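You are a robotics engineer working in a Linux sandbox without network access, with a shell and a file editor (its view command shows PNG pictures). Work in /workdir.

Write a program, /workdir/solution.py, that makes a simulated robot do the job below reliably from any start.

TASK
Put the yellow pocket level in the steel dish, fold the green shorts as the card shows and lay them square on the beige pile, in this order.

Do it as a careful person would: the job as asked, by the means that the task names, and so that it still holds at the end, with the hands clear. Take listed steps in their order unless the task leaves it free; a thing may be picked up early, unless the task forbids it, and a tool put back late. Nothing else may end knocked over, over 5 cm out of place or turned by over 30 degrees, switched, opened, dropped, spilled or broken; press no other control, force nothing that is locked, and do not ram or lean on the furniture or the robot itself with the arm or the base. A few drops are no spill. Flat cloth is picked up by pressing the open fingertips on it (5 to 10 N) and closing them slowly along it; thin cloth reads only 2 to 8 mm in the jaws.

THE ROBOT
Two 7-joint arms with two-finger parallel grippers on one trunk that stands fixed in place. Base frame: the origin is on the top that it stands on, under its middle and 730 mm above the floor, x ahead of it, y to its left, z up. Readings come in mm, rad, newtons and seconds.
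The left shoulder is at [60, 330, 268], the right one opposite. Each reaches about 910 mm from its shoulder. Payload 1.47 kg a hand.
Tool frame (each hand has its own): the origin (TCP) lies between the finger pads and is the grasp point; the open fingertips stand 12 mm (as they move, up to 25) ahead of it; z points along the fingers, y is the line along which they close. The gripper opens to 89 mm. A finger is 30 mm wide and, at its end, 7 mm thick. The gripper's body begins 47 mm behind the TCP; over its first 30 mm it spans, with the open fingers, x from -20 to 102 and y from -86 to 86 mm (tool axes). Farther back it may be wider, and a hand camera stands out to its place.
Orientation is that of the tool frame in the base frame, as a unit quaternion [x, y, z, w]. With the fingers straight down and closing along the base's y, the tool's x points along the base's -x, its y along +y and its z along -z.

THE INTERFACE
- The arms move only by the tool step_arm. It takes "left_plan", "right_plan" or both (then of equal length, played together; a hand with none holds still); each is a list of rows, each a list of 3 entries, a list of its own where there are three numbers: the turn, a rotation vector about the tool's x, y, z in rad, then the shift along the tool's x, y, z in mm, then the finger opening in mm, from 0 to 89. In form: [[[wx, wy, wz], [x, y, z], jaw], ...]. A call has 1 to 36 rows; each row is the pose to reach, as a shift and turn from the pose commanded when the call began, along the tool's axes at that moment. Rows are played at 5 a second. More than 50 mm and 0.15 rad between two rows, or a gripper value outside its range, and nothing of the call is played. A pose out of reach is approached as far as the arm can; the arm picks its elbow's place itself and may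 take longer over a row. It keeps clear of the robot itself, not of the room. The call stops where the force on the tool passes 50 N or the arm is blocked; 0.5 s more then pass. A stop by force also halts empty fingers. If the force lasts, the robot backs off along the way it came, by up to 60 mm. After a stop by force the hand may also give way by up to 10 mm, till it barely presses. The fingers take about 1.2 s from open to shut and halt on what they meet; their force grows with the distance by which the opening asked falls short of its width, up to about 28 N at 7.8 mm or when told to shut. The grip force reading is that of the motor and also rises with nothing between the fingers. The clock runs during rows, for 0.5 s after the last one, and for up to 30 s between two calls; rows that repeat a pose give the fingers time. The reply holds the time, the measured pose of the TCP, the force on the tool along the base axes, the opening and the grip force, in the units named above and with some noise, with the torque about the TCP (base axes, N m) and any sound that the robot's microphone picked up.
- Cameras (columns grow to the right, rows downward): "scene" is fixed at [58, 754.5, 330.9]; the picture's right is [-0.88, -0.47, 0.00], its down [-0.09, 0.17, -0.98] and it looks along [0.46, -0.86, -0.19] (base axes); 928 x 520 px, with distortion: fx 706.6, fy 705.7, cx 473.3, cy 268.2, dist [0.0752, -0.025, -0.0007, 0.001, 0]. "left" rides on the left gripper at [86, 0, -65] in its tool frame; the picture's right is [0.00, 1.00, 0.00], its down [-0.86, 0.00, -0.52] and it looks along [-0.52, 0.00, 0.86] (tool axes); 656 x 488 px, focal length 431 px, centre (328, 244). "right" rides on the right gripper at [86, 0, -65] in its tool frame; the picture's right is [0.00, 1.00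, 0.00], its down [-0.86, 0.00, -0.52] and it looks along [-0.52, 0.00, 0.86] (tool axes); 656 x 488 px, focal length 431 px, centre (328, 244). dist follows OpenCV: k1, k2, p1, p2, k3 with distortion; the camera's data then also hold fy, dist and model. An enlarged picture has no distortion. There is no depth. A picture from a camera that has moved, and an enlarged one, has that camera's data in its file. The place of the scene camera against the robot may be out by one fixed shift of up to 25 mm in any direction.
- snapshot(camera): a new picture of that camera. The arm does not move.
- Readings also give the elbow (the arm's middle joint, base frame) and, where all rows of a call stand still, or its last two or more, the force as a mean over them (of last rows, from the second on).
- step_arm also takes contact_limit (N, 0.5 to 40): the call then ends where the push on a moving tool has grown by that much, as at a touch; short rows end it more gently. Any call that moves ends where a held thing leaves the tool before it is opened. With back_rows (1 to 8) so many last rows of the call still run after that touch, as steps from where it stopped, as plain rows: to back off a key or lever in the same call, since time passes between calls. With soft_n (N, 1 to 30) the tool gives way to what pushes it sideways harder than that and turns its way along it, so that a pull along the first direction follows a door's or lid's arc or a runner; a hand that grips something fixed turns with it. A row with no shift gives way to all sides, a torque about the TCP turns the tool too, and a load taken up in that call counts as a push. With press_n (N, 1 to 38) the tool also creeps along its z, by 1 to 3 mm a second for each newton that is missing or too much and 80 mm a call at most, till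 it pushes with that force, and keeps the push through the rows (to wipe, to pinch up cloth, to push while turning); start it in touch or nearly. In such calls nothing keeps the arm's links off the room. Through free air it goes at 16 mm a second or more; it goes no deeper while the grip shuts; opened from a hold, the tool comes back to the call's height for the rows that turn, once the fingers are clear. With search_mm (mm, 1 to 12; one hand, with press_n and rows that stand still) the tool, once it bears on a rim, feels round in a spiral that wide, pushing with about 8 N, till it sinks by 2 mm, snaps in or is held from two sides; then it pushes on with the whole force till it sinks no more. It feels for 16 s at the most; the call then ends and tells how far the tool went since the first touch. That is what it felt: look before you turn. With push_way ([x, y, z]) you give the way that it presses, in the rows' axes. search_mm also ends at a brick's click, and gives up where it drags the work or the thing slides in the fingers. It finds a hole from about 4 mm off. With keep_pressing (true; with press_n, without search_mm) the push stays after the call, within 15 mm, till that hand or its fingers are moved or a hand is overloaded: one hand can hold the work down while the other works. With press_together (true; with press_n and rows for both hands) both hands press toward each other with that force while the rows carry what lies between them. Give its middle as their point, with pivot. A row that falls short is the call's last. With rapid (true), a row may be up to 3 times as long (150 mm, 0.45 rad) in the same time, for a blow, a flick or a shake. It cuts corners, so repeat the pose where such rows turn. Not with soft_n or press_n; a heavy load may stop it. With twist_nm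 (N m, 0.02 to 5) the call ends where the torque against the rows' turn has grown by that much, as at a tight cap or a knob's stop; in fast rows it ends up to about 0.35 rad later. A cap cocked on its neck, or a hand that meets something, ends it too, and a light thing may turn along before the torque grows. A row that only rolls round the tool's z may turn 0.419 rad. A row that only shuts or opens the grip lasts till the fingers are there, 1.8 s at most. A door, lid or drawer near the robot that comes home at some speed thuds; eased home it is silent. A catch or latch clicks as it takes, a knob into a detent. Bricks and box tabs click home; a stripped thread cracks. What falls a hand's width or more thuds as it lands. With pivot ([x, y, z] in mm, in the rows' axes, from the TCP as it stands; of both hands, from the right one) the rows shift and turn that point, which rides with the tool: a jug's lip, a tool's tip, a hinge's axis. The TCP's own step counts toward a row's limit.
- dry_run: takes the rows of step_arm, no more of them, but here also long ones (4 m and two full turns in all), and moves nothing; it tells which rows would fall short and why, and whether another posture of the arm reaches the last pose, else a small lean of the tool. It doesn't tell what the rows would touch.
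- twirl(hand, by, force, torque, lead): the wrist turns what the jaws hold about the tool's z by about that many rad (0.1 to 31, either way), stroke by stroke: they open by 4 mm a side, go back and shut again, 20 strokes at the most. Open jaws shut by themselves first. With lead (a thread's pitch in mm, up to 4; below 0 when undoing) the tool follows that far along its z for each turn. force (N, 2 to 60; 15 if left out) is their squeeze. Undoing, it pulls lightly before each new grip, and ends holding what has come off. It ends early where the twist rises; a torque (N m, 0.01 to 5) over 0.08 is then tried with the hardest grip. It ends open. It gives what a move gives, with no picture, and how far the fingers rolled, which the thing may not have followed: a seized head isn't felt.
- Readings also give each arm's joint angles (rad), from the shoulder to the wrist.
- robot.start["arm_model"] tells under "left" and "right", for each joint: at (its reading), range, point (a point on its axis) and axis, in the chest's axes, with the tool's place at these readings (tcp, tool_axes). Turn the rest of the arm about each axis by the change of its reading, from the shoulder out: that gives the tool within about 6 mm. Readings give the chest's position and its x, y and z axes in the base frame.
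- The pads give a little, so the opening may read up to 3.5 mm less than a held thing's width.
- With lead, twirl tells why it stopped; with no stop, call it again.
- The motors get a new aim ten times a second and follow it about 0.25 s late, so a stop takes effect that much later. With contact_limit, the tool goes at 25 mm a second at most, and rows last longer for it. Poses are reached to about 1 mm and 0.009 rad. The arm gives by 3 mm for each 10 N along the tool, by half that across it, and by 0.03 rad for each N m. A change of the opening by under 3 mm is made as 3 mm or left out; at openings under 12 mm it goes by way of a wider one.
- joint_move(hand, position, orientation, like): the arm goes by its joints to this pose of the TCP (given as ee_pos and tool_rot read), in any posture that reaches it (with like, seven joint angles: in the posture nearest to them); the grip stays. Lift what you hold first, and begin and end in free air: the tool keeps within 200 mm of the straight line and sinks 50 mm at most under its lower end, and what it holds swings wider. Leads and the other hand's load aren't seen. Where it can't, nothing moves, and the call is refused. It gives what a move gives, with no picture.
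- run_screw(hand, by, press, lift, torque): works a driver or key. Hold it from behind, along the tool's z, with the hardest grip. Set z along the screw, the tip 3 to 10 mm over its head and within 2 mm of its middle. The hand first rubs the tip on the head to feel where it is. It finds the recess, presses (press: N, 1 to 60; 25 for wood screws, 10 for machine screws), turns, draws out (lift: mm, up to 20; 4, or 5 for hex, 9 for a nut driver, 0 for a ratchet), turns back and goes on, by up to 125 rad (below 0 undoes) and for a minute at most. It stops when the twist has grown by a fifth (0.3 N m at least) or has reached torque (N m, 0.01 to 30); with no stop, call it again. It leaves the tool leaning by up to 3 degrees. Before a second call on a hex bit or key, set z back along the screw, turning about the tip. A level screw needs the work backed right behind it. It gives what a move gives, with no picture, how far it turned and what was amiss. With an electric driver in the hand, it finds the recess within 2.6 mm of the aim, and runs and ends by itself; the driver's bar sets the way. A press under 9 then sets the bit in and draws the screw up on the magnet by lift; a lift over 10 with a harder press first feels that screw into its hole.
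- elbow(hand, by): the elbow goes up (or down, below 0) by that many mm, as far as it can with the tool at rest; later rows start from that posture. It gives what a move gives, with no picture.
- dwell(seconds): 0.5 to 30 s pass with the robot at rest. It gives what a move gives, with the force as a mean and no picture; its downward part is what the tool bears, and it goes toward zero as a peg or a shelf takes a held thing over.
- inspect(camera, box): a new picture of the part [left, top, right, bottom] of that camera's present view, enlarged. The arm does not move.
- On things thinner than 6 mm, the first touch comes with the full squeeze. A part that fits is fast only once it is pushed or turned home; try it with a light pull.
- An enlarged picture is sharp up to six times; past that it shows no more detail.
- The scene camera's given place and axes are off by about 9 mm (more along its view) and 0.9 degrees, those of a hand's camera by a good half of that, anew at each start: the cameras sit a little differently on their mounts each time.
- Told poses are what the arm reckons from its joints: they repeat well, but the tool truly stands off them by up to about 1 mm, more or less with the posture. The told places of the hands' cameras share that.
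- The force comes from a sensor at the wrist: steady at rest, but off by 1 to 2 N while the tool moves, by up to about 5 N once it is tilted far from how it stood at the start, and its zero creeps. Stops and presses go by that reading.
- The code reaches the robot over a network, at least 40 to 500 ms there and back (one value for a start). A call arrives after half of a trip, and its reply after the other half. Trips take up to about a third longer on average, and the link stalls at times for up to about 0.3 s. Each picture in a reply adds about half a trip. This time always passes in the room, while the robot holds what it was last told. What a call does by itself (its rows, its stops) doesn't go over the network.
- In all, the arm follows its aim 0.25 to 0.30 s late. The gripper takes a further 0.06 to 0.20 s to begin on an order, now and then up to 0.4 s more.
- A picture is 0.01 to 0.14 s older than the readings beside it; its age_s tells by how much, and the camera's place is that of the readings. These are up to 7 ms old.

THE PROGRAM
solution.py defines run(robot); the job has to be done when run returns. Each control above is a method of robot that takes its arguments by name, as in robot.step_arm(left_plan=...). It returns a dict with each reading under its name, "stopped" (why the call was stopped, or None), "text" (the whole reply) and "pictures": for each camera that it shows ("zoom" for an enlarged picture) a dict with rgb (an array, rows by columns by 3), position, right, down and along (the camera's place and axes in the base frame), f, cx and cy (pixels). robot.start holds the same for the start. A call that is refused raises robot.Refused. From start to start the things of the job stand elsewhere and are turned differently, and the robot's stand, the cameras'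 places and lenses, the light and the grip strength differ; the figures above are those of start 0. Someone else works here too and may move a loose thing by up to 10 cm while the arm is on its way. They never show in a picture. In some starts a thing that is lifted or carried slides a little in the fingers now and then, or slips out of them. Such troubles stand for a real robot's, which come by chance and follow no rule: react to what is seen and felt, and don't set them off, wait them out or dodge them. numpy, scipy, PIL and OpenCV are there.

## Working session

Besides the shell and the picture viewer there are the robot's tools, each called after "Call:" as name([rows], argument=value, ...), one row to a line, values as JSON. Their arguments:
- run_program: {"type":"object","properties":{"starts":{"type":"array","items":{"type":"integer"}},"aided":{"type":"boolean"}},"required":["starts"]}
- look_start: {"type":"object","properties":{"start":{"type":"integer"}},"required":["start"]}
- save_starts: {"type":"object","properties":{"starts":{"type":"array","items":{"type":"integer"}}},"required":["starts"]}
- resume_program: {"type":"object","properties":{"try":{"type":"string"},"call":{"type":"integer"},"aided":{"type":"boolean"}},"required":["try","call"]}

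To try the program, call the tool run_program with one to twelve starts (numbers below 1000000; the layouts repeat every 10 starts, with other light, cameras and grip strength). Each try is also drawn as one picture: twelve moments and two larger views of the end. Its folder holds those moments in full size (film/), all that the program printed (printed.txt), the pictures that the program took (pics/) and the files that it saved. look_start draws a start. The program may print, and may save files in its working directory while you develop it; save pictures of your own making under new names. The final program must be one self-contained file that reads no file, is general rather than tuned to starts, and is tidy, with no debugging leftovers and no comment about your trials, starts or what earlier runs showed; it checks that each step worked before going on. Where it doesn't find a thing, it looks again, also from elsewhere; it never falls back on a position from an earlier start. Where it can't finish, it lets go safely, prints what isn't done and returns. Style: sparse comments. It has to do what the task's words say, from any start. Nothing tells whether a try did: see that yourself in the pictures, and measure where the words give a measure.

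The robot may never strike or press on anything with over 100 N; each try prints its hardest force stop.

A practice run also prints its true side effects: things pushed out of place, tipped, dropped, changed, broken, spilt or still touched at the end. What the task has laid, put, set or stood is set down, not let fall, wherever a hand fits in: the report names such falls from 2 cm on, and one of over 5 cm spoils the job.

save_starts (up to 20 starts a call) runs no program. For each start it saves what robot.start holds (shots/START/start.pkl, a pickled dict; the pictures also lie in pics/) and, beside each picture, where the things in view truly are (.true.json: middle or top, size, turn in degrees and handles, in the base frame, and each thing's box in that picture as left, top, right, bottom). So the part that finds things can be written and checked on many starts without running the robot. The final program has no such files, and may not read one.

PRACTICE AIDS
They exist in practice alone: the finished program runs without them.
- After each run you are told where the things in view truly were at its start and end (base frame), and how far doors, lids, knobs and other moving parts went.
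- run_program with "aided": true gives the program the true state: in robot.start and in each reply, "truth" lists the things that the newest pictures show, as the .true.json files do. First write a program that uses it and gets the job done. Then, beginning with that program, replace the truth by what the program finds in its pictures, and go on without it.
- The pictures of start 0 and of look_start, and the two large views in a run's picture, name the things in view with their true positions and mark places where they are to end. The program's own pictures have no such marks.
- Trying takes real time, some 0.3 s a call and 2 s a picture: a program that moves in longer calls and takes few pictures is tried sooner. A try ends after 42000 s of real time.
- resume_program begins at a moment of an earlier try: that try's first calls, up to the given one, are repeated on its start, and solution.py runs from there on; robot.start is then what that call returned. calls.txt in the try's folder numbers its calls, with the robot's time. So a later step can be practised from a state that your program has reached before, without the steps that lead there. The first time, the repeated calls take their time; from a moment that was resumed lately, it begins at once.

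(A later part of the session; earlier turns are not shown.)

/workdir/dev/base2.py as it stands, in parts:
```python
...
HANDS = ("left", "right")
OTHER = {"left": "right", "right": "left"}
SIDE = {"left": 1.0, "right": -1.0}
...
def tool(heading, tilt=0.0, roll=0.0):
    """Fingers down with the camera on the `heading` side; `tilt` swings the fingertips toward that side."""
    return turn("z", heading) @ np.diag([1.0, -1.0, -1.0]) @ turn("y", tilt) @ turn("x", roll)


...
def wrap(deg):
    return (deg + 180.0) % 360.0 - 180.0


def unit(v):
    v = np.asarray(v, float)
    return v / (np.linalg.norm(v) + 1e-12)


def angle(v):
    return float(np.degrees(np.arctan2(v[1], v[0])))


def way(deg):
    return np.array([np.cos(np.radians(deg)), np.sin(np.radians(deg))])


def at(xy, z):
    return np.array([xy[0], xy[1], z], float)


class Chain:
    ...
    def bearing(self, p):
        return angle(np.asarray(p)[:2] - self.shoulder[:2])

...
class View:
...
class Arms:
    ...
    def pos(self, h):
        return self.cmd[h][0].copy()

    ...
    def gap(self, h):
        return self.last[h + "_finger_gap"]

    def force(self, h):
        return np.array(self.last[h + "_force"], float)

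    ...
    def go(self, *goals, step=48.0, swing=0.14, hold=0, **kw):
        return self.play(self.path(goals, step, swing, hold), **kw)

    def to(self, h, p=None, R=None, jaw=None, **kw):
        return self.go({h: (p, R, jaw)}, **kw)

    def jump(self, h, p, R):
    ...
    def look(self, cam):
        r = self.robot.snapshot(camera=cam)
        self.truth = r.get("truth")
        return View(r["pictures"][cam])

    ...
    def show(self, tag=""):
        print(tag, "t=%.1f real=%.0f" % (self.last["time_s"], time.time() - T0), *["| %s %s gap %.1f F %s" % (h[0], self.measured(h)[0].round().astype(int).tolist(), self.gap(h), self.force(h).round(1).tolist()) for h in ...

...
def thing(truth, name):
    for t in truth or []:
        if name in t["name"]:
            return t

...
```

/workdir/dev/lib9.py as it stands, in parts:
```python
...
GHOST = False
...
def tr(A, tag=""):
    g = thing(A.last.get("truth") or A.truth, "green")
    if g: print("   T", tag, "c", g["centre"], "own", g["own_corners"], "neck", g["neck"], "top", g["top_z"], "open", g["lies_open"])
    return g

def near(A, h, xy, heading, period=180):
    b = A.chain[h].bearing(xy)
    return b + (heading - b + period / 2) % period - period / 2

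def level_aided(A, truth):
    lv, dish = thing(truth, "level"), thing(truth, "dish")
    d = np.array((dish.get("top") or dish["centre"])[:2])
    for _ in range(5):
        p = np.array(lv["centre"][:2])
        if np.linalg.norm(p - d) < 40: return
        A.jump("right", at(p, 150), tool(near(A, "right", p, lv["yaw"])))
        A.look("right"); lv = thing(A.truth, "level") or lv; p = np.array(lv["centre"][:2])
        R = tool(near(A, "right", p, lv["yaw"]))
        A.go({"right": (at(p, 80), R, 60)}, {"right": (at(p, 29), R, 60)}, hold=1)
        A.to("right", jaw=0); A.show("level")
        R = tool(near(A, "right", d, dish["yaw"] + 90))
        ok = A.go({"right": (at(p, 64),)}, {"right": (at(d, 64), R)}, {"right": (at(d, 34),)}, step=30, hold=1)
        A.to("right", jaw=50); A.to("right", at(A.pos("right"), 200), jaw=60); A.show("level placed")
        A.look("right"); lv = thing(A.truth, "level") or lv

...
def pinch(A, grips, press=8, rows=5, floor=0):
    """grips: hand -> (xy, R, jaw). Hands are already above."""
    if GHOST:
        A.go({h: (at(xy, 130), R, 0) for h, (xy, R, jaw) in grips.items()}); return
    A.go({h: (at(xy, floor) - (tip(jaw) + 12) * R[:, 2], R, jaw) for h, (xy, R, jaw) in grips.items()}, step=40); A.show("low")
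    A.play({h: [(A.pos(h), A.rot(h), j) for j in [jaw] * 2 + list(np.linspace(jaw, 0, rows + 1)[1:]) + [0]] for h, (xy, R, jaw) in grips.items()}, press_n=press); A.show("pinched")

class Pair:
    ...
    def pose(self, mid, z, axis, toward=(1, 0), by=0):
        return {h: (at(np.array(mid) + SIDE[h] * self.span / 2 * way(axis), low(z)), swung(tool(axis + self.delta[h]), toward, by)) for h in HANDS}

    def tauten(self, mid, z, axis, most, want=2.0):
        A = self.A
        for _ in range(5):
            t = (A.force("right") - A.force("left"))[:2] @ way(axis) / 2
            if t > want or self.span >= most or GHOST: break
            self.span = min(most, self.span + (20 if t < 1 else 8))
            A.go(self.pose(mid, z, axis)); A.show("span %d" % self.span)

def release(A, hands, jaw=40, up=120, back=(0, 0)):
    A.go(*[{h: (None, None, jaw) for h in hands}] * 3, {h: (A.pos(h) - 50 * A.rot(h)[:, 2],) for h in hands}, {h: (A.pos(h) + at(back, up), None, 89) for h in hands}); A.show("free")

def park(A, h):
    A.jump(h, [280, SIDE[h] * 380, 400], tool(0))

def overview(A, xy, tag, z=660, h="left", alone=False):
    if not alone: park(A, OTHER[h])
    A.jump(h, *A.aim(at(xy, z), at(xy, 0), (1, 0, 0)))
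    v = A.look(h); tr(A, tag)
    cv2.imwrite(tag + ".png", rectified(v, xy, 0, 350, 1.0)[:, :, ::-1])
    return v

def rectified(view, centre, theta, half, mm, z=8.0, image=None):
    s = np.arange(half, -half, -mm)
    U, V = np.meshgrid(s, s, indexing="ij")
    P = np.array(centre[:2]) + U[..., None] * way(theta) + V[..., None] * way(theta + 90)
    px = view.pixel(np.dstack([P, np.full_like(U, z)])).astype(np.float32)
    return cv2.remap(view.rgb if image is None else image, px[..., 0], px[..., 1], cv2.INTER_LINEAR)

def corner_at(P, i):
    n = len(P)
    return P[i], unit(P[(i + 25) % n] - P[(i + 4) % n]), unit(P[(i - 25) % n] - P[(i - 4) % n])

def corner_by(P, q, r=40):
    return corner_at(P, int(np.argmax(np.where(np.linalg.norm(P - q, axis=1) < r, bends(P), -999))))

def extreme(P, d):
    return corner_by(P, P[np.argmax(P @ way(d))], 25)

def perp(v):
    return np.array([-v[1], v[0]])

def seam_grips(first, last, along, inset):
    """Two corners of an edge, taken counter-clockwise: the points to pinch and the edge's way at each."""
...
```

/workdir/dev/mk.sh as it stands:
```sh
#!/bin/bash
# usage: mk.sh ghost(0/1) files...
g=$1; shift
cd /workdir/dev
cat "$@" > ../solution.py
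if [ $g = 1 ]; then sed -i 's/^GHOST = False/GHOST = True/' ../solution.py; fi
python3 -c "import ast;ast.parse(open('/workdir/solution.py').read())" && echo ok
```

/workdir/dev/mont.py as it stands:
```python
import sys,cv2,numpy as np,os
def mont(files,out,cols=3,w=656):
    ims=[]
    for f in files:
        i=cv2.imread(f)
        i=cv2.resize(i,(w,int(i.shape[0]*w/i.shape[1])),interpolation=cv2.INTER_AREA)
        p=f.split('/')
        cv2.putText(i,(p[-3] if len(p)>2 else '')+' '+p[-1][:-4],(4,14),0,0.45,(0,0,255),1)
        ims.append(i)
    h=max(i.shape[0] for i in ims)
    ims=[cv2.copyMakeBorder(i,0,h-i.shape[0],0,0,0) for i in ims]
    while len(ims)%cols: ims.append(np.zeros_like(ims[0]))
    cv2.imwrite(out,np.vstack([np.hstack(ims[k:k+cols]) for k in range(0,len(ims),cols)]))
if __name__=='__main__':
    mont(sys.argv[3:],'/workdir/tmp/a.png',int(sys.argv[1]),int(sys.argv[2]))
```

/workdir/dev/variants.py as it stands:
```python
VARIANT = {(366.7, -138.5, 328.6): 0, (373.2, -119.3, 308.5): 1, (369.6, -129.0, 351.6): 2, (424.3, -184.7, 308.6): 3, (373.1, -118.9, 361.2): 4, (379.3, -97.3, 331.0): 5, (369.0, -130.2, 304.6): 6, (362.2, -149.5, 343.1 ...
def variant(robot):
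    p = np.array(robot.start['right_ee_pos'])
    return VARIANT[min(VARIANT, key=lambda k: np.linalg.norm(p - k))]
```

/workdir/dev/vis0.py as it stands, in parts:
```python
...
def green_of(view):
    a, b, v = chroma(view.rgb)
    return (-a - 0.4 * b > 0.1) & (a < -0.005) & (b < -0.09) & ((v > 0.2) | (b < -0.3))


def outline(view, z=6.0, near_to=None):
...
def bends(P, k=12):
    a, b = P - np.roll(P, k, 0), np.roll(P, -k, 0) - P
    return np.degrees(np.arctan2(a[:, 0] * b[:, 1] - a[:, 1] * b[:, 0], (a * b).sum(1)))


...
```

View /workdir/tmp/a.png

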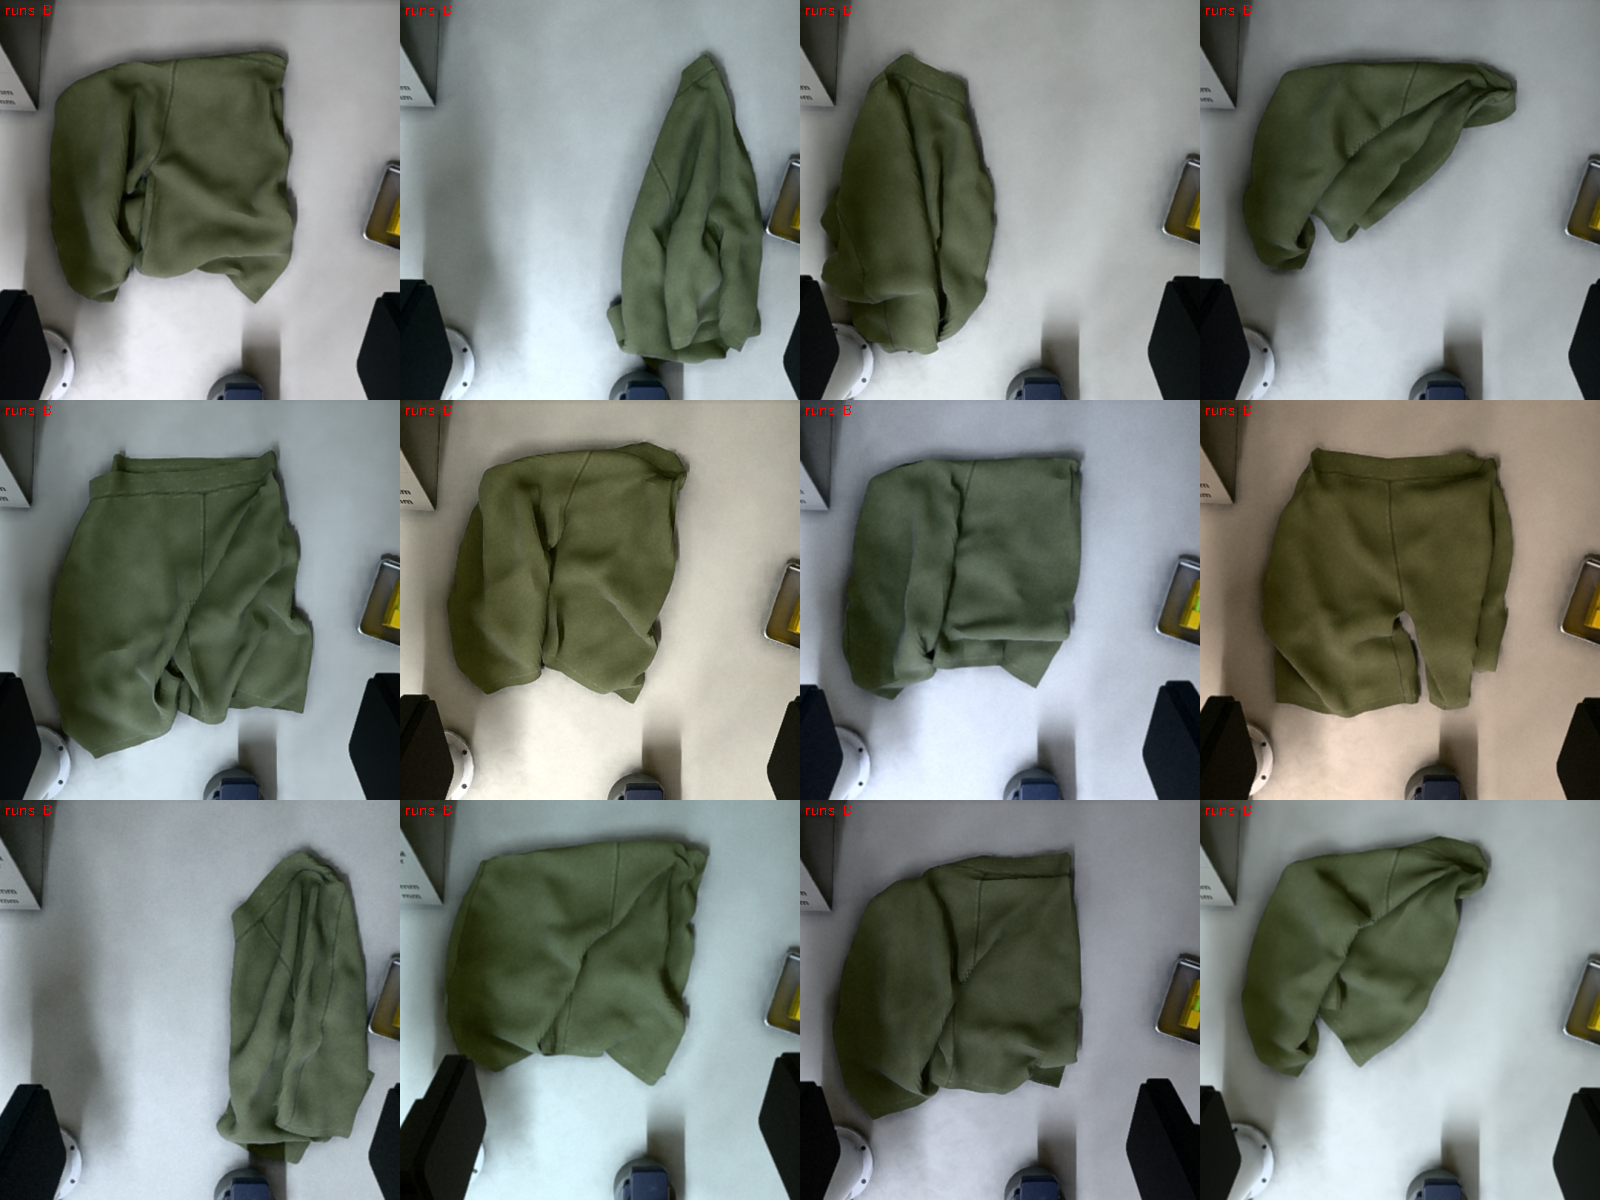

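```bash
cd /workdir; for s in 6 16 26 36 46 56 76 86 96 116; do echo "== $s"; awk '/^hung 2/{f=1} /^laid 2/{f=0} f' runs/017_start$s/log.txt | grep -v "^   T" | sed -E 's/t=[0-9.]+ real=[0-9]+ \| l \[[^]]*\] gap ([0-9.]+) F \[([^]]*)\] \| r \[[^]]*\] gap ([0-9.]+) F \[([^]]*)\]/\2 | \4/' | awk -F'[ ,|]+' '{printf "%s:%.1f ", $2, ($7-$4)/2}'; awk '/^hung 2/{f=1} /^laid 2/{f=0} f' runs/017_start$s/log.txt | grep "^   T" | cut -c1-170; done; for s in 26 56 86 116; do grep -A3 "^single" runs/017_start$s/log.txt | grep "T " | head -2 | cut -c1-160; done; python3 dev/mont.py 4 450 runs/017_start{26,56,86,116}/B0.png
```

```text
== 6
2:0.5 480:0.6 500:0.8 520:0.8 540:0.9 560:1.0    T  c [295.0, 62.0, 347.0] own [[261.0, 279.0, 427.0], [292.0, -278.0, 496.0], [331.0, -51.0, 111.0], [327.0, 255.0, 240.0]] neck [314.0, 123.0, 163.0] top 536.0 open 0
== 16
2:0.7 480:1.1 488:1.1 496:1.1 504:1.2 512:1.6    T  c [294.0, -3.0, 405.0] own [[283.0, 245.0, 431.0], [292.0, -184.0, 138.0], [295.0, -252.0, 516.0], [333.0, 35.0, 333.0]] neck [310.0, -107.0, 411.0] top 537.0 open 
== 26
2:0.3    T  c [291.0, 7.0, 370.0] own [[300.0, 237.0, 452.0], [266.0, -161.0, 82.0], [289.0, -219.0, 505.0], [385.0, 29.0, 332.0]] neck [337.0, -95.0, 364.0] top 537.0 open 0.2
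== 36
2:0.2    T  c [295.0, 53.0, 314.0] own [[268.0, 220.0, 417.0], [282.0, -236.0, 489.0], [366.0, -42.0, 75.0], [351.0, 236.0, 232.0]] neck [330.0, 122.0, 139.0] top 522.0 open 0.
== 46
2:0.7 480:1.2 488:1.3 496:1.5 504:1.6 512:2.2    T  c [287.0, 4.0, 371.0] own [[267.0, 271.0, 411.0], [242.0, -116.0, 78.0], [303.0, -256.0, 468.0], [332.0, 23.0, 327.0]] neck [306.0, -100.0, 348.0] top 526.0 open 0.
== 56
2:0.6 480:0.8 500:0.9 520:1.1 528:1.1 536:1.2    T  c [287.0, -8.0, 376.0] own [[233.0, 299.0, 452.0], [289.0, -146.0, 81.0], [288.0, -272.0, 502.0], [325.0, -26.0, 326.0]] neck [293.0, -135.0, 359.0] top 523.0 open 
== 76
2:3.0    T  c [289.0, 106.0, 379.0] own [[251.0, 291.0, 388.0], [289.0, -237.0, 505.0], [320.0, 114.0, 217.0], [326.0, 263.0, 288.0]] neck [293.0, 153.0, 180.0] top 517.0 open 
== 86
2:0.3 480:0.6 500:0.7 520:0.6 540:1.1 548:1.3    T  c [296.0, 54.0, 331.0] own [[248.0, 276.0, 466.0], [290.0, -263.0, 519.0], [301.0, -83.0, 104.0], [309.0, 240.0, 167.0]] neck [287.0, 92.0, 124.0] top 545.0 open 0.
== 96
2:0.7 480:1.3 488:1.8 496:2.1 504:3.1    T  c [292.0, 41.0, 384.0] own [[298.0, 268.0, 382.0], [274.0, -249.0, 442.0], [313.0, -98.0, 178.0], [327.0, 206.0, 249.0]] neck [277.0, 69.0, 199.0] top 520.0 open 0.
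== 116
2:0.6    T  c [290.0, -12.0, 399.0] own [[289.0, 236.0, 486.0], [315.0, -167.0, 141.0], [300.0, -251.0, 494.0], [355.0, -16.0, 330.0]] neck [320.0, -128.0, 394.0] top 547.0 ope
   T  c [315.0, 0.0, 345.0] own [[260.0, 21.0, 67.0], [320.0, -34.0, 193.0], [351.0, -66.0, 595.0], [400.0, -17.0, 345.0]] neck [375.0, -81.0, 404.0] top 642.0 
   T B0 c [304.0, -278.0, 77.0] own [[305.0, -104.0, 1.0], [290.0, -241.0, 12.0], [352.0, -451.0, 256.0], [424.0, -306.0, 36.0]] neck [348.0, -395.0, 68.0] top 
   T  c [328.0, -1.0, 326.0] own [[324.0, 64.0, 40.0], [279.0, -53.0, 167.0], [335.0, -70.0, 606.0], [362.0, -84.0, 345.0]] neck [326.0, -114.0, 412.0] top 636.
   T B0 c [309.0, -252.0, 73.0] own [[279.0, -19.0, 1.0], [285.0, -243.0, 23.0], [346.0, -445.0, 273.0], [432.0, -319.0, 17.0]] neck [336.0, -401.0, 79.0] top 3
   T  c [332.0, 4.0, 341.0] own [[295.0, 61.0, 59.0], [278.0, -32.0, 190.0], [357.0, -63.0, 595.0], [387.0, -54.0, 340.0]] neck [346.0, -92.0, 404.0] top 642.0 
   T B0 c [325.0, -266.0, 78.0] own [[304.0, -41.0, 1.0], [228.0, -257.0, 10.0], [361.0, -444.0, 261.0], [419.0, -330.0, 15.0]] neck [371.0, -400.0, 73.0] top 3
   T  c [319.0, 2.0, 334.0] own [[263.0, 41.0, 53.0], [296.0, -43.0, 178.0], [359.0, -50.0, 598.0], [403.0, -22.0, 342.0]] neck [391.0, -80.0, 406.0] top 641.0 
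   T B0 c [301.0, -264.0, 74.0] own [[273.0, -48.0, 1.0], [242.0, -217.0, 3.0], [361.0, -432.0, 261.0], [410.0, -307.0, 23.0]] neck [377.0, -386.0, 71.0] top 30
```

View /workdir/tmp/a.png

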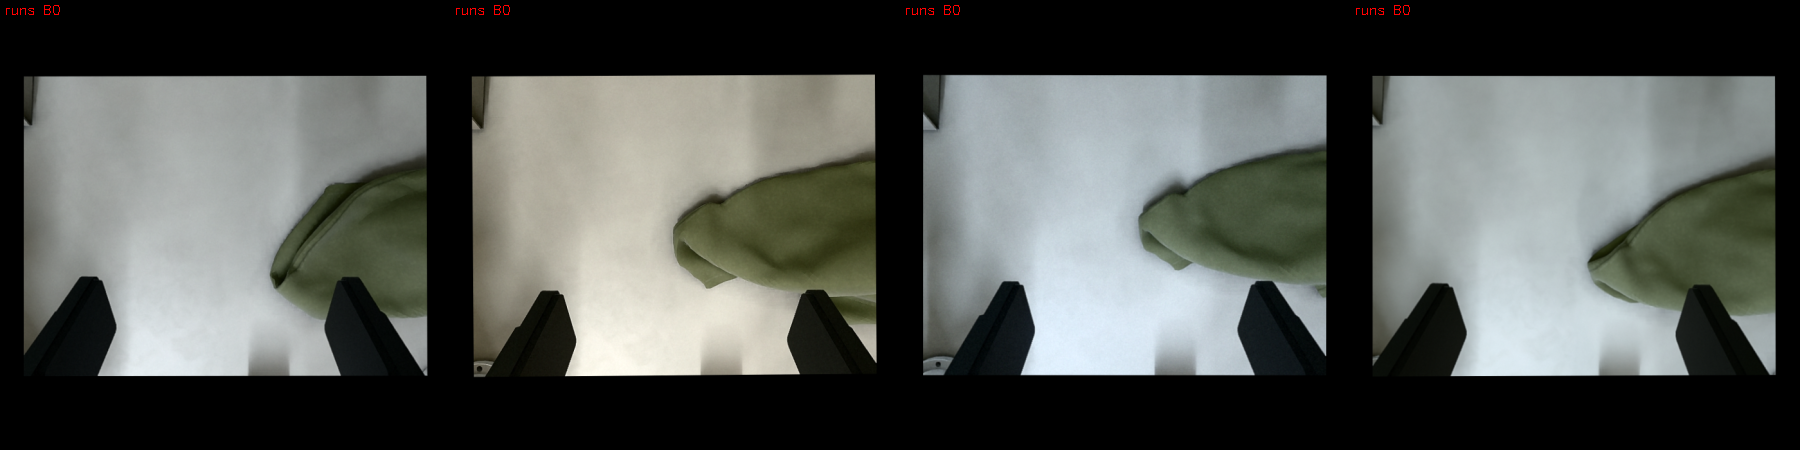

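```bash
cd /workdir; python3 - <<'E'
s=open('dev/lib9.py').read()
s=s.replace('''A.look("right"); lv = thing(A.truth, "level") or lv

def low''','''A.look("right"); lv = thing(A.truth, "level") or lv
        dish = thing(A.truth, "dish") or dish; d = np.array((dish.get("top") or dish["centre"])[:2])

def low''')
open('dev/lib9.py','w').write(s)
E
cat > dev/e10.py <<'E'

def waist_of(P, toward):
    """The two corners of a waistband on the `toward` side of an outline, counter-clockwise."""
    t, n = bends(P), len(P)
    peaks = [i for i in range(n) if t[i] > 38 and t[i] == t[np.arange(i - 10, i + 11) % n].max()]
    best = None
    for i in peaks:
        for j in peaks:
            e = P[j] - P[i]
            if not 285 < np.linalg.norm(e) < 375 or -perp(unit(e)) @ way(toward) < 0.6:
                continue
            off = np.abs((P[np.arange(i, i + (j - i) % n) % n] - P[i]) @ perp(unit(e))).max()
            sides = [unit(P[(i - 50) % n] - P[i]), unit(P[(j + 50) % n] - P[j])]
            steep = min(s @ perp(unit(e)) for s in sides)
            print("   waist?", P[i], P[j], "off %.0f steep %.2f bends %.0f %.0f" % (off, steep, t[i], t[j]))
            if off < 32 and steep > 0.6 and (best is None or off - t[i] - t[j] < best[0]):
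                best = off - t[i] - t[j], corner_at(P, i), corner_at(P, j)
    return best and best[1:]

def tip_grip(corner, style):
    T, e1, e2 = corner
    if style == 0 and abs(e1 @ e2) < 0.6:
        return T + 22 * e1 + 18 * perp(e1), angle(e1), 54
    m = unit(e1 + e2) if e1 @ e2 > -0.95 else perp(e1)
    return T + 27 * m, angle(m), 46

def take_tip(A, h, corner, style):
    p, hd, jaw = tip_grip(corner, style)
    A.jump(h, at(p, 170), tool(near(A, h, p, hd, 360) if abs(wrap(hd - A.chain[h].bearing(p))) < 150 else hd + 180))
    v = A.look(h)
    if not GHOST:
        c2 = corner_by(outline(v, 5), corner[0], 25)
        print("   tip", h, corner[0], "->", c2[0], "angle", np.degrees(np.arccos(c2[1] @ c2[2])))
        p, hd, jaw = tip_grip(c2, style)
    pinch(A, {h: (p, tool(hd if abs(wrap(hd - A.chain[h].bearing(p))) < 150 else hd + 180), jaw)})

def holds(A, h):
    return A.jaw[h] == 0 and (GHOST or A.gap(h) > 1.5)

def trail(A, h, style, tag):
    s, o = SIDE[h], OTHER[h]
    A.go({h: (at(A.pos(h), max(A.pos(h)[2], 300)),)}, {h: ([320, -s * 130, 650], tool(-s * 90))}, hold=1); A.show("single"); tr(A)
    if not holds(A, h): return
    A.go({h: ([330, s * 330, 300], tool(-s * 90))}, step=40); A.show("trailed")
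    v = overview(A, [330, -s * 60], tag, 480, o, True)
    c = extreme(outline(v, 5), -s * 90)
    if GHOST: c = np.array([330, -s * 10.]), way(s * 90 - 35), way(s * 90 + 35)
    take_tip(A, o, c, style)

def edge_grips(A, corners, along, inset, jaw):
    (pl, al), (pr, ar) = seam_grips(*corners, along, inset)
    return {"left": (pl, tool(al), jaw), "right": (pr, tool(ar + 180), jaw)}

def run(robot):
    A = Arms(robot)
    k = variant(robot)
    style = k % 2
    slope = [[(520, 260)], [(330, 385)]][k // 2 % 2]
    wprofile = [[], [(250, 415)], "swing"][k % 3]
    winset, wjaw, wtension = [(20, 56, 1.5), (28, 60, 3.0)][k // 6]
    ijaw, iinset, cjaw = [(85, 26, 56), (70, 26, 44), (85, 42, 44), (70, 42, 56)][(k + k // 4) % 4]
    djaw = [76, 56][k // 3 % 2]
    print("variant", k, "style", style, slope, "waist", wprofile, winset, wjaw, wtension, "centre", ijaw, iinset, cjaw, "djaw", djaw)
    A.jump("left", [300, 400, 400], tool(0))
    if not GHOST: level_aided(A, robot.start["truth"])
    P = outline(overview(A, [310, 150], "A", 520), 6)
    W1 = corner_by(P, np.array(tr(A)["centre"][:2]) + [156, -50], 25)
    park(A, "left")
    take_tip(A, "right", W1, 0)
    older, waist = "right", None
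    for n in range(5):
        have = [h for h in HANDS if holds(A, h)]
        if not have: return
        if len(have) == 1:
            older = have[0]
            A.to(OTHER[older], at(A.pos(OTHER[older]), max(200, A.pos(OTHER[older])[2])), jaw=89); park(A, OTHER[older])
            trail(A, older, style, "T%d" % n)
        S = Pair(A, {"right": 0, "left": 180}, 400)
        A.go({h: (at(A.pos(h), max(A.pos(h)[2], low(130))),) for h in HANDS}, S.pose([280, 20], 520, 90), hold=1); A.show("hung")
        if not all(holds(A, h) for h in HANDS): continue
        for _ in range(3):
            if (A.force("right") - A.force("left"))[1] / 2 > 1.3: break
            S.span += 30; A.go(S.pose([280, 20], 520, 90)); A.show("span %d" % S.span)
        A.look("scene"); tr(A)
        wide, S.span = S.span, min(S.span, 450)
        first = [S.pose([190, 20], 500, 90)]
        S.span = wide - 10
        A.go(*first, *[S.pose([x, 20], z, 90) for x, z in slope + [(575, 38)]], step=40); A.show("laid")
        release(A, [older], back=(-30, 0))
        P = outline(overview(A, [360, 20], "B%d" % n, 620, older, True), 5)
        waist = waist_of(P, 180)
        if GHOST: waist = n and ((np.array([250., 190]), way(-90), way(15)), (np.array([250., -150]), way(-15), way(90)))
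        if waist: break
        c = extreme(P, 180 - SIDE[older] * 30)
        if GHOST: c = np.array([230., -150]), way(0), way(90)
        take_tip(A, older, c, style)
        older = OTHER[older]
    if not waist: return
    release(A, [OTHER[older]], back=(-30, 0))
    grips = edge_grips(A, waist, 22, winset, wjaw)
    park(A, older)
    seen = []
    for h, c in zip(HANDS, waist):
        A.jump(h, at(grips[h][0], 170), grips[h][1]); v = A.look(h)
        seen.append(c if GHOST else corner_by(outline(v, 5), c[0], 22))
    print("waist", waist[0][0], waist[1][0], "->", seen[0][0], seen[1][0])
    pinch(A, edge_grips(A, seen, 22, winset, wjaw))
    S = Pair(A, {"right": 0, "left": 180}); S.span = min(S.span, 285)
    A.go({h: (at(A.pos(h), low(110)),) for h in HANDS}, S.pose([400, 40], 400, 90), S.pose([380, 40], 540, 90), hold=1); A.show("hung waist")
    S.tauten([380, 40], 540, 90, 335, wtension)
    A.look("scene"); A.look("right"); tr(A)
    if wprofile == "swing":
        A.go(S.pose([135, 40], 510, 90), S.pose([165, 40], 470, 90), S.pose([575, 40], 34, 90), step=49)
    else:
        A.go(S.pose([130, 40], 500, 90), hold=2, step=30)
        A.go(*[S.pose([x, 40], z, 90) for x, z in [(150, 478)] + wprofile + [(575, 34)]], step=36)
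    A.show("spread")
    top = (A.pos("left")[:2] + A.pos("right")[:2]) / 2
    release(A, HANDS)
    v = overview(A, [350, 40], "C", 620)

    M = rectified(v, [350, 40], 0, 350, 1.0, 6, green_of(v).astype(np.uint8) * 255) > 127
    r, c = np.nonzero(cv2.morphologyEx(M.astype(np.uint8), cv2.MORPH_OPEN, np.ones((3, 3))))
    Q = np.stack([700 - r, 390 - c], 1).astype(float)
    Q = Q[(np.abs(Q[:, 1] - 40) < 235) & (Q[:, 0] < 650)]
    if GHOST: a, b = np.array([570., 40]), np.array([165., 40])
    else:
        wx = Q[np.abs(Q[:, 1] - top[1]) < 20][:, 0].max()
        band = Q[np.abs(Q[:, 0] - (wx - 35)) < 5]
        wy = (band[:, 1].min() + band[:, 1].max()) / 2
        hy = wy
        for _ in range(2):
            hx = max(Q[np.abs(Q[:, 1] - hy - s * 45) < 15][:, 0].min() for s in (1, -1))
            ys = np.sort(Q[(np.abs(Q[:, 0] - hx - iinset) < 4) & (np.abs(Q[:, 1] - wy) < 80)][:, 1])
            if len(ys) > 2 and np.diff(ys).max() > 2:
                i = np.argmax(np.diff(ys)); hy = (ys[i] + ys[i + 1]) / 2; print("gap", np.diff(ys).max())
        a, b = np.array([wx - 26, wy]), np.array([hx + iinset, hy])
    print("centre grips", a, b)
    e = angle(a - b)
    grips = {"right": (a, tool(e + 180), cjaw), "left": (b, tool(e), ijaw)}
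    for h in ("left", "right"): A.jump(h, at(grips[h][0], 170), grips[h][1]); A.look(h)
    pinch(A, grips, 8, 6)
    S = Pair(A, {"right": 0, "left": 180}); S.span = min(S.span, 390)
    A.go({h: (at(A.pos(h), low(110)),) for h in HANDS}, S.pose([350, 0], 350, 170), hold=1); A.show("hung centre")
    S.tauten([350, 0], 350, 170, 440)
    A.look("scene"); A.look("right"); A.look("left"); tr(A)
    end = np.array([370, 150])
    A.go(S.pose(end - 300 * way(75), 325, 165), hold=2, step=30)
    A.go(S.pose(end - 270 * way(75), 285, 165), S.pose(end, 34, 165), step=36); A.show("laid centre")
    release(A, HANDS)
    P = outline(overview(A, [350, 40], "D", 600), 8)

    if GHOST: P = np.array([[105, -35], [545, -70], [600, 100], [150, 220]]); P = np.vstack([np.linspace(P[i - 1], P[i], 200) for i in range(4)])
    theta = -20
    for _ in range(3):
        a, b = way(theta), way(theta + 90)
        u, w = P @ a, P @ b
        m = (u > u.max() - 250) & (u < u.max() - 40) & (w > w.max() - 60)
        if m.sum() > 20: theta += np.degrees(np.arctan(np.polyfit(u[m], w[m], 1)[0]))
    a, b = way(theta), way(theta + 90)
    u, w = P @ a, P @ b
    line = np.percentile(u, 94) - 268
    band = w[np.abs(u - line) < 12]
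    pl, pr = line * a + (band.max() - 26) * b, line * a + (band.min() + 30) * b
    print("D grips", pl, pr, "theta", theta, "length", np.ptp(u), "width", np.ptp(w), np.ptp(band))
    if np.ptp(band) < 215 or np.ptp(band) > 330 or abs(theta + 20) > 25: return
    grips = {"left": (pl, tool(theta + 90), djaw), "right": (pr, tool(theta + 90), djaw)}
    for h in ("left", "right"): A.jump(h, at(grips[h][0], 170), grips[h][1])
    pinch(A, grips, press=9, rows=6)
    D = Pair(A, {"right": 0, "left": 0})
    A.go({h: (A.pos(h) + [0, 0, 60],) for h in HANDS}, D.pose([350, 100], 310, 80), D.pose([440, 250], 310, 92), hold=1); A.show("hung half")
    D.tauten([440, 250], 310, 92, D.span + 20)
    A.look("scene"); A.look("right"); tr(A)
    end = np.array([212, 235 + D.span / 2])
    A.go(D.pose(end + [250, -20], 310, 92), D.pose(end + [240, -20], 270, 92), D.pose(end + [25, 0], 75, 92), D.pose(end, 55, 92), step=40); A.show("laid half")
    A.to("right", at(A.pos("right"), low(42)))
    release(A, ["right"], back=(40, -40))
    overview(A, [330, 270], "F", 560, "right", True)
    park(A, "right")
    psi = -8
    goal = np.array([78, 756]) + 12 * way(psi) - 26 * way(psi + 90)
    A.go({"left": (at(A.pos("left") + [-5, 30, 0], low(80)),)}, {"left": ([175, 620, low(85)], tool(psi + 90))}, {"left": (at(goal, low(85)),)}, {"left": (at(goal, low(70)),)}, step=30); A.show("on pile")
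    release(A, ["left"])
    overview(A, [200, 590], "G", 520, "left", True)
E
cat > tmp/t10.py <<'E'
import json,glob,os
os.chdir('/workdir/tmp')
for f in 'base2 model variants vis0 lib9 e10'.split(): exec(open('/workdir/dev/%s.py'%f).read())
print=builtins.print
for s in (6,16,26,36,46,56,76,86,96,116):
    im=cv2.imread(f'/workdir/runs/017_start{s}/C.png')[:,:,::-1]
    v=View(dict(rgb=im,position=[380,20,1008],right=[0,-1,0],down=[-1,0,0],along=[0,0,-1],f=1000,cx=350.5,cy=350.5))
    P=outline(v,8); print(s); w=waist_of(P,180); print('  ->',w and (w[0][0],w[1][0]), extreme(P,210)[0])
E
python3 tmp/t10.py; dev/mk.sh 1 base2.py model.py variants.py vis0.py lib9.py e10.py
```

```text
6
   waist? [519.1 254. ] [255.   54.4] off 114 steep 0.73 bends 97 68
   waist? [519.1 254. ] [251.  41.] off 118 steep 0.83 bends 97 131
   waist? [319. 245.] [269.7 -71. ] off 43 steep 0.06 bends 52 149
  -> None [269.7 -71. ]
16
   waist? [611.2  74. ] [ 600.2 -226.2] off 369 steep 0.09 bends 70 41
   waist? [611.2  74. ] [ 642.1 -223.9] off 401 steep -0.05 bends 70 79
   waist? [537.9 293. ] [286.7  60.7] off 102 steep 0.57 bends 97 85
  -> None [ 233. -169.]
26
  -> None [ 185.6 -150.6]
36
   waist? [322.9 260.9] [229.  -40.3] off 10 steep 0.88 bends 46 77
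  -> (array([322.9, 260.9]), array([229. , -40.3])) [229.  -40.3]
46
   waist? [512.3 256.3] [236.3  16. ] off 81 steep 0.32 bends 97 155
  -> None [ 153.  -138.7]
56
   waist? [492.3 307. ] [251.2  60.2] off 123 steep 0.42 bends 107 82
   waist? [403.3 149.7] [ 178.  -149.5] off 68 steep -0.71 bends 44 73
  -> None [ 178.  -149.5]
76
   waist? [465.9 345. ] [225.   89.9] off 10 steep 0.94 bends 61 66
  -> (array([465.9, 345. ]), array([225. ,  89.9])) [225.   89.9]
86
   waist? [277.3 261.3] [205.2 -81.2] off 19 steep 0.90 bends 44 72
  -> (array([277.3, 261.3]), array([205.2, -81.2])) [205.2 -81.2]
96
   waist? [342.  219.4] [281.5 -81.5] off 27 steep 0.78 bends 137 72
  -> (array([342. , 219.4]), array([281.5, -81.5])) [281.5 -81.5]
116
   waist? [491. 298.] [304.9  79.9] off 130 steep 0.39 bends 79 79
   waist? [384. 199.] [ 261.2 -150.2] off 115 steep 0.36 bends 74 85
  -> None [ 261.2 -150.2]
ok
```

Call:
run_program(starts=[26], aided=true)

```text
start 26: the program ran to its end; ended at 165 s after 84 calls; force stops 0; side effects: none; picture: runs/018_start26/film.png
truly, at the start (base frame, mm): yellow pocket level middle [276.0, -66.0, 16.0], turned -144.0 degrees; steel dish top [323.0, -267.0, 4.0], turned -109.0 degrees; green work shorts middle [302.0, 158.0, 27.0], its own corners (two of the hem, then the upper outer ends) [[271.0, 183.0, 1.0], [240.0, 81.0, 1.0], [432.0, 109.0, 2.0], [342.0, 224.0, 1.0]], the middle of its top edge [396.0, 256.0, 1.0], 24% lying open; steel dish middle [323.0, -267.0, 10.0], turned -109.0 degrees; folding card middle [570.0, 542.0, 130.0], turned -92.0 degrees
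truly, at the end (base frame, mm): yellow pocket level middle [276.0, -66.0, 16.0], turned -144.0 degrees; steel dish top [323.0, -267.0, 4.0], turned -109.0 degrees; green work shorts middle [302.0, 158.0, 27.0], its own corners (two of the hem, then the upper outer ends) [[271.0, 183.0, 1.0], [240.0, 81.0, 1.0], [432.0, 109.0, 2.0], [342.0, 224.0, 1.0]], the middle of its top edge [396.0, 256.0, 1.0], 24% lying open; folded beige shorts middle [182.0, 597.0, 24.0], turned -98.0 degrees; folded beige shorts middle [165.0, 594.0, 8.0], turned -101.0 degrees; steel dish middle [323.0, -267.0, 10.0], turned -109.0 degrees
```

```bash
cd /workdir; grep -n "refused\|!!\|miss\|stopped" runs/018_start26/log.txt | cut -c1-260; tail -12 runs/018_start26/log.txt | grep -v "  T" | cut -c1-150; dev/mk.sh 0 base2.py model.py variants.py vis0.py lib9.py e10.py
```

```text
laid centre t=118.5 real=401 | l [182, 200, 130] gap 0.0 F [0.2, 0.0, 0.3] | r [559, 99, 131] gap 0.0 F [0.5, 0.1, 0.3]
free t=122.5 real=413 | l [182, 200, 250] gap 88.8 F [0.4, 0.3, 0.0] | r [558, 99, 250] gap 88.8 F [0.1, 0.1, 0.4]
D grips [332.2 144.5] [287.8 -22.1] theta -14.931417178137584 length 465.72524088780074 width 257.984728873533 228.40207857867253
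hung half t=137.8 real=459 | l [438, 336, 312] gap 0.0 F [0.2, 0.0, -0.1] | r [442, 165, 312] gap 0.0 F [-0.1, 0.0, 0.6]
laid half t=142.3 real=481 | l [210, 408, 132] gap 0.0 F [0.5, 0.0, 0.1] | r [214, 235, 131] gap 0.0 F [0.2, -0.4, 0.1]
free t=146.7 real=496 | l [210, 408, 132] gap 0.0 F [0.7, -0.1, 0.1] | r [254, 195, 250] gap 88.8 F [0.2, -0.2, 0.3]
on pile t=157.3 real=530 | l [86, 729, 134] gap 0.0 F [0.4, 0.2, 0.1] | r [281, -380, 400] gap 88.8 F [0.3, -0.1, -0.1]
free t=161.0 real=541 | l [86, 728, 253] gap 88.8 F [0.8, 0.3, 0.1] | r [281, -380, 400] gap 88.8 F [0.0, -0.1, 0.0]
ok
```

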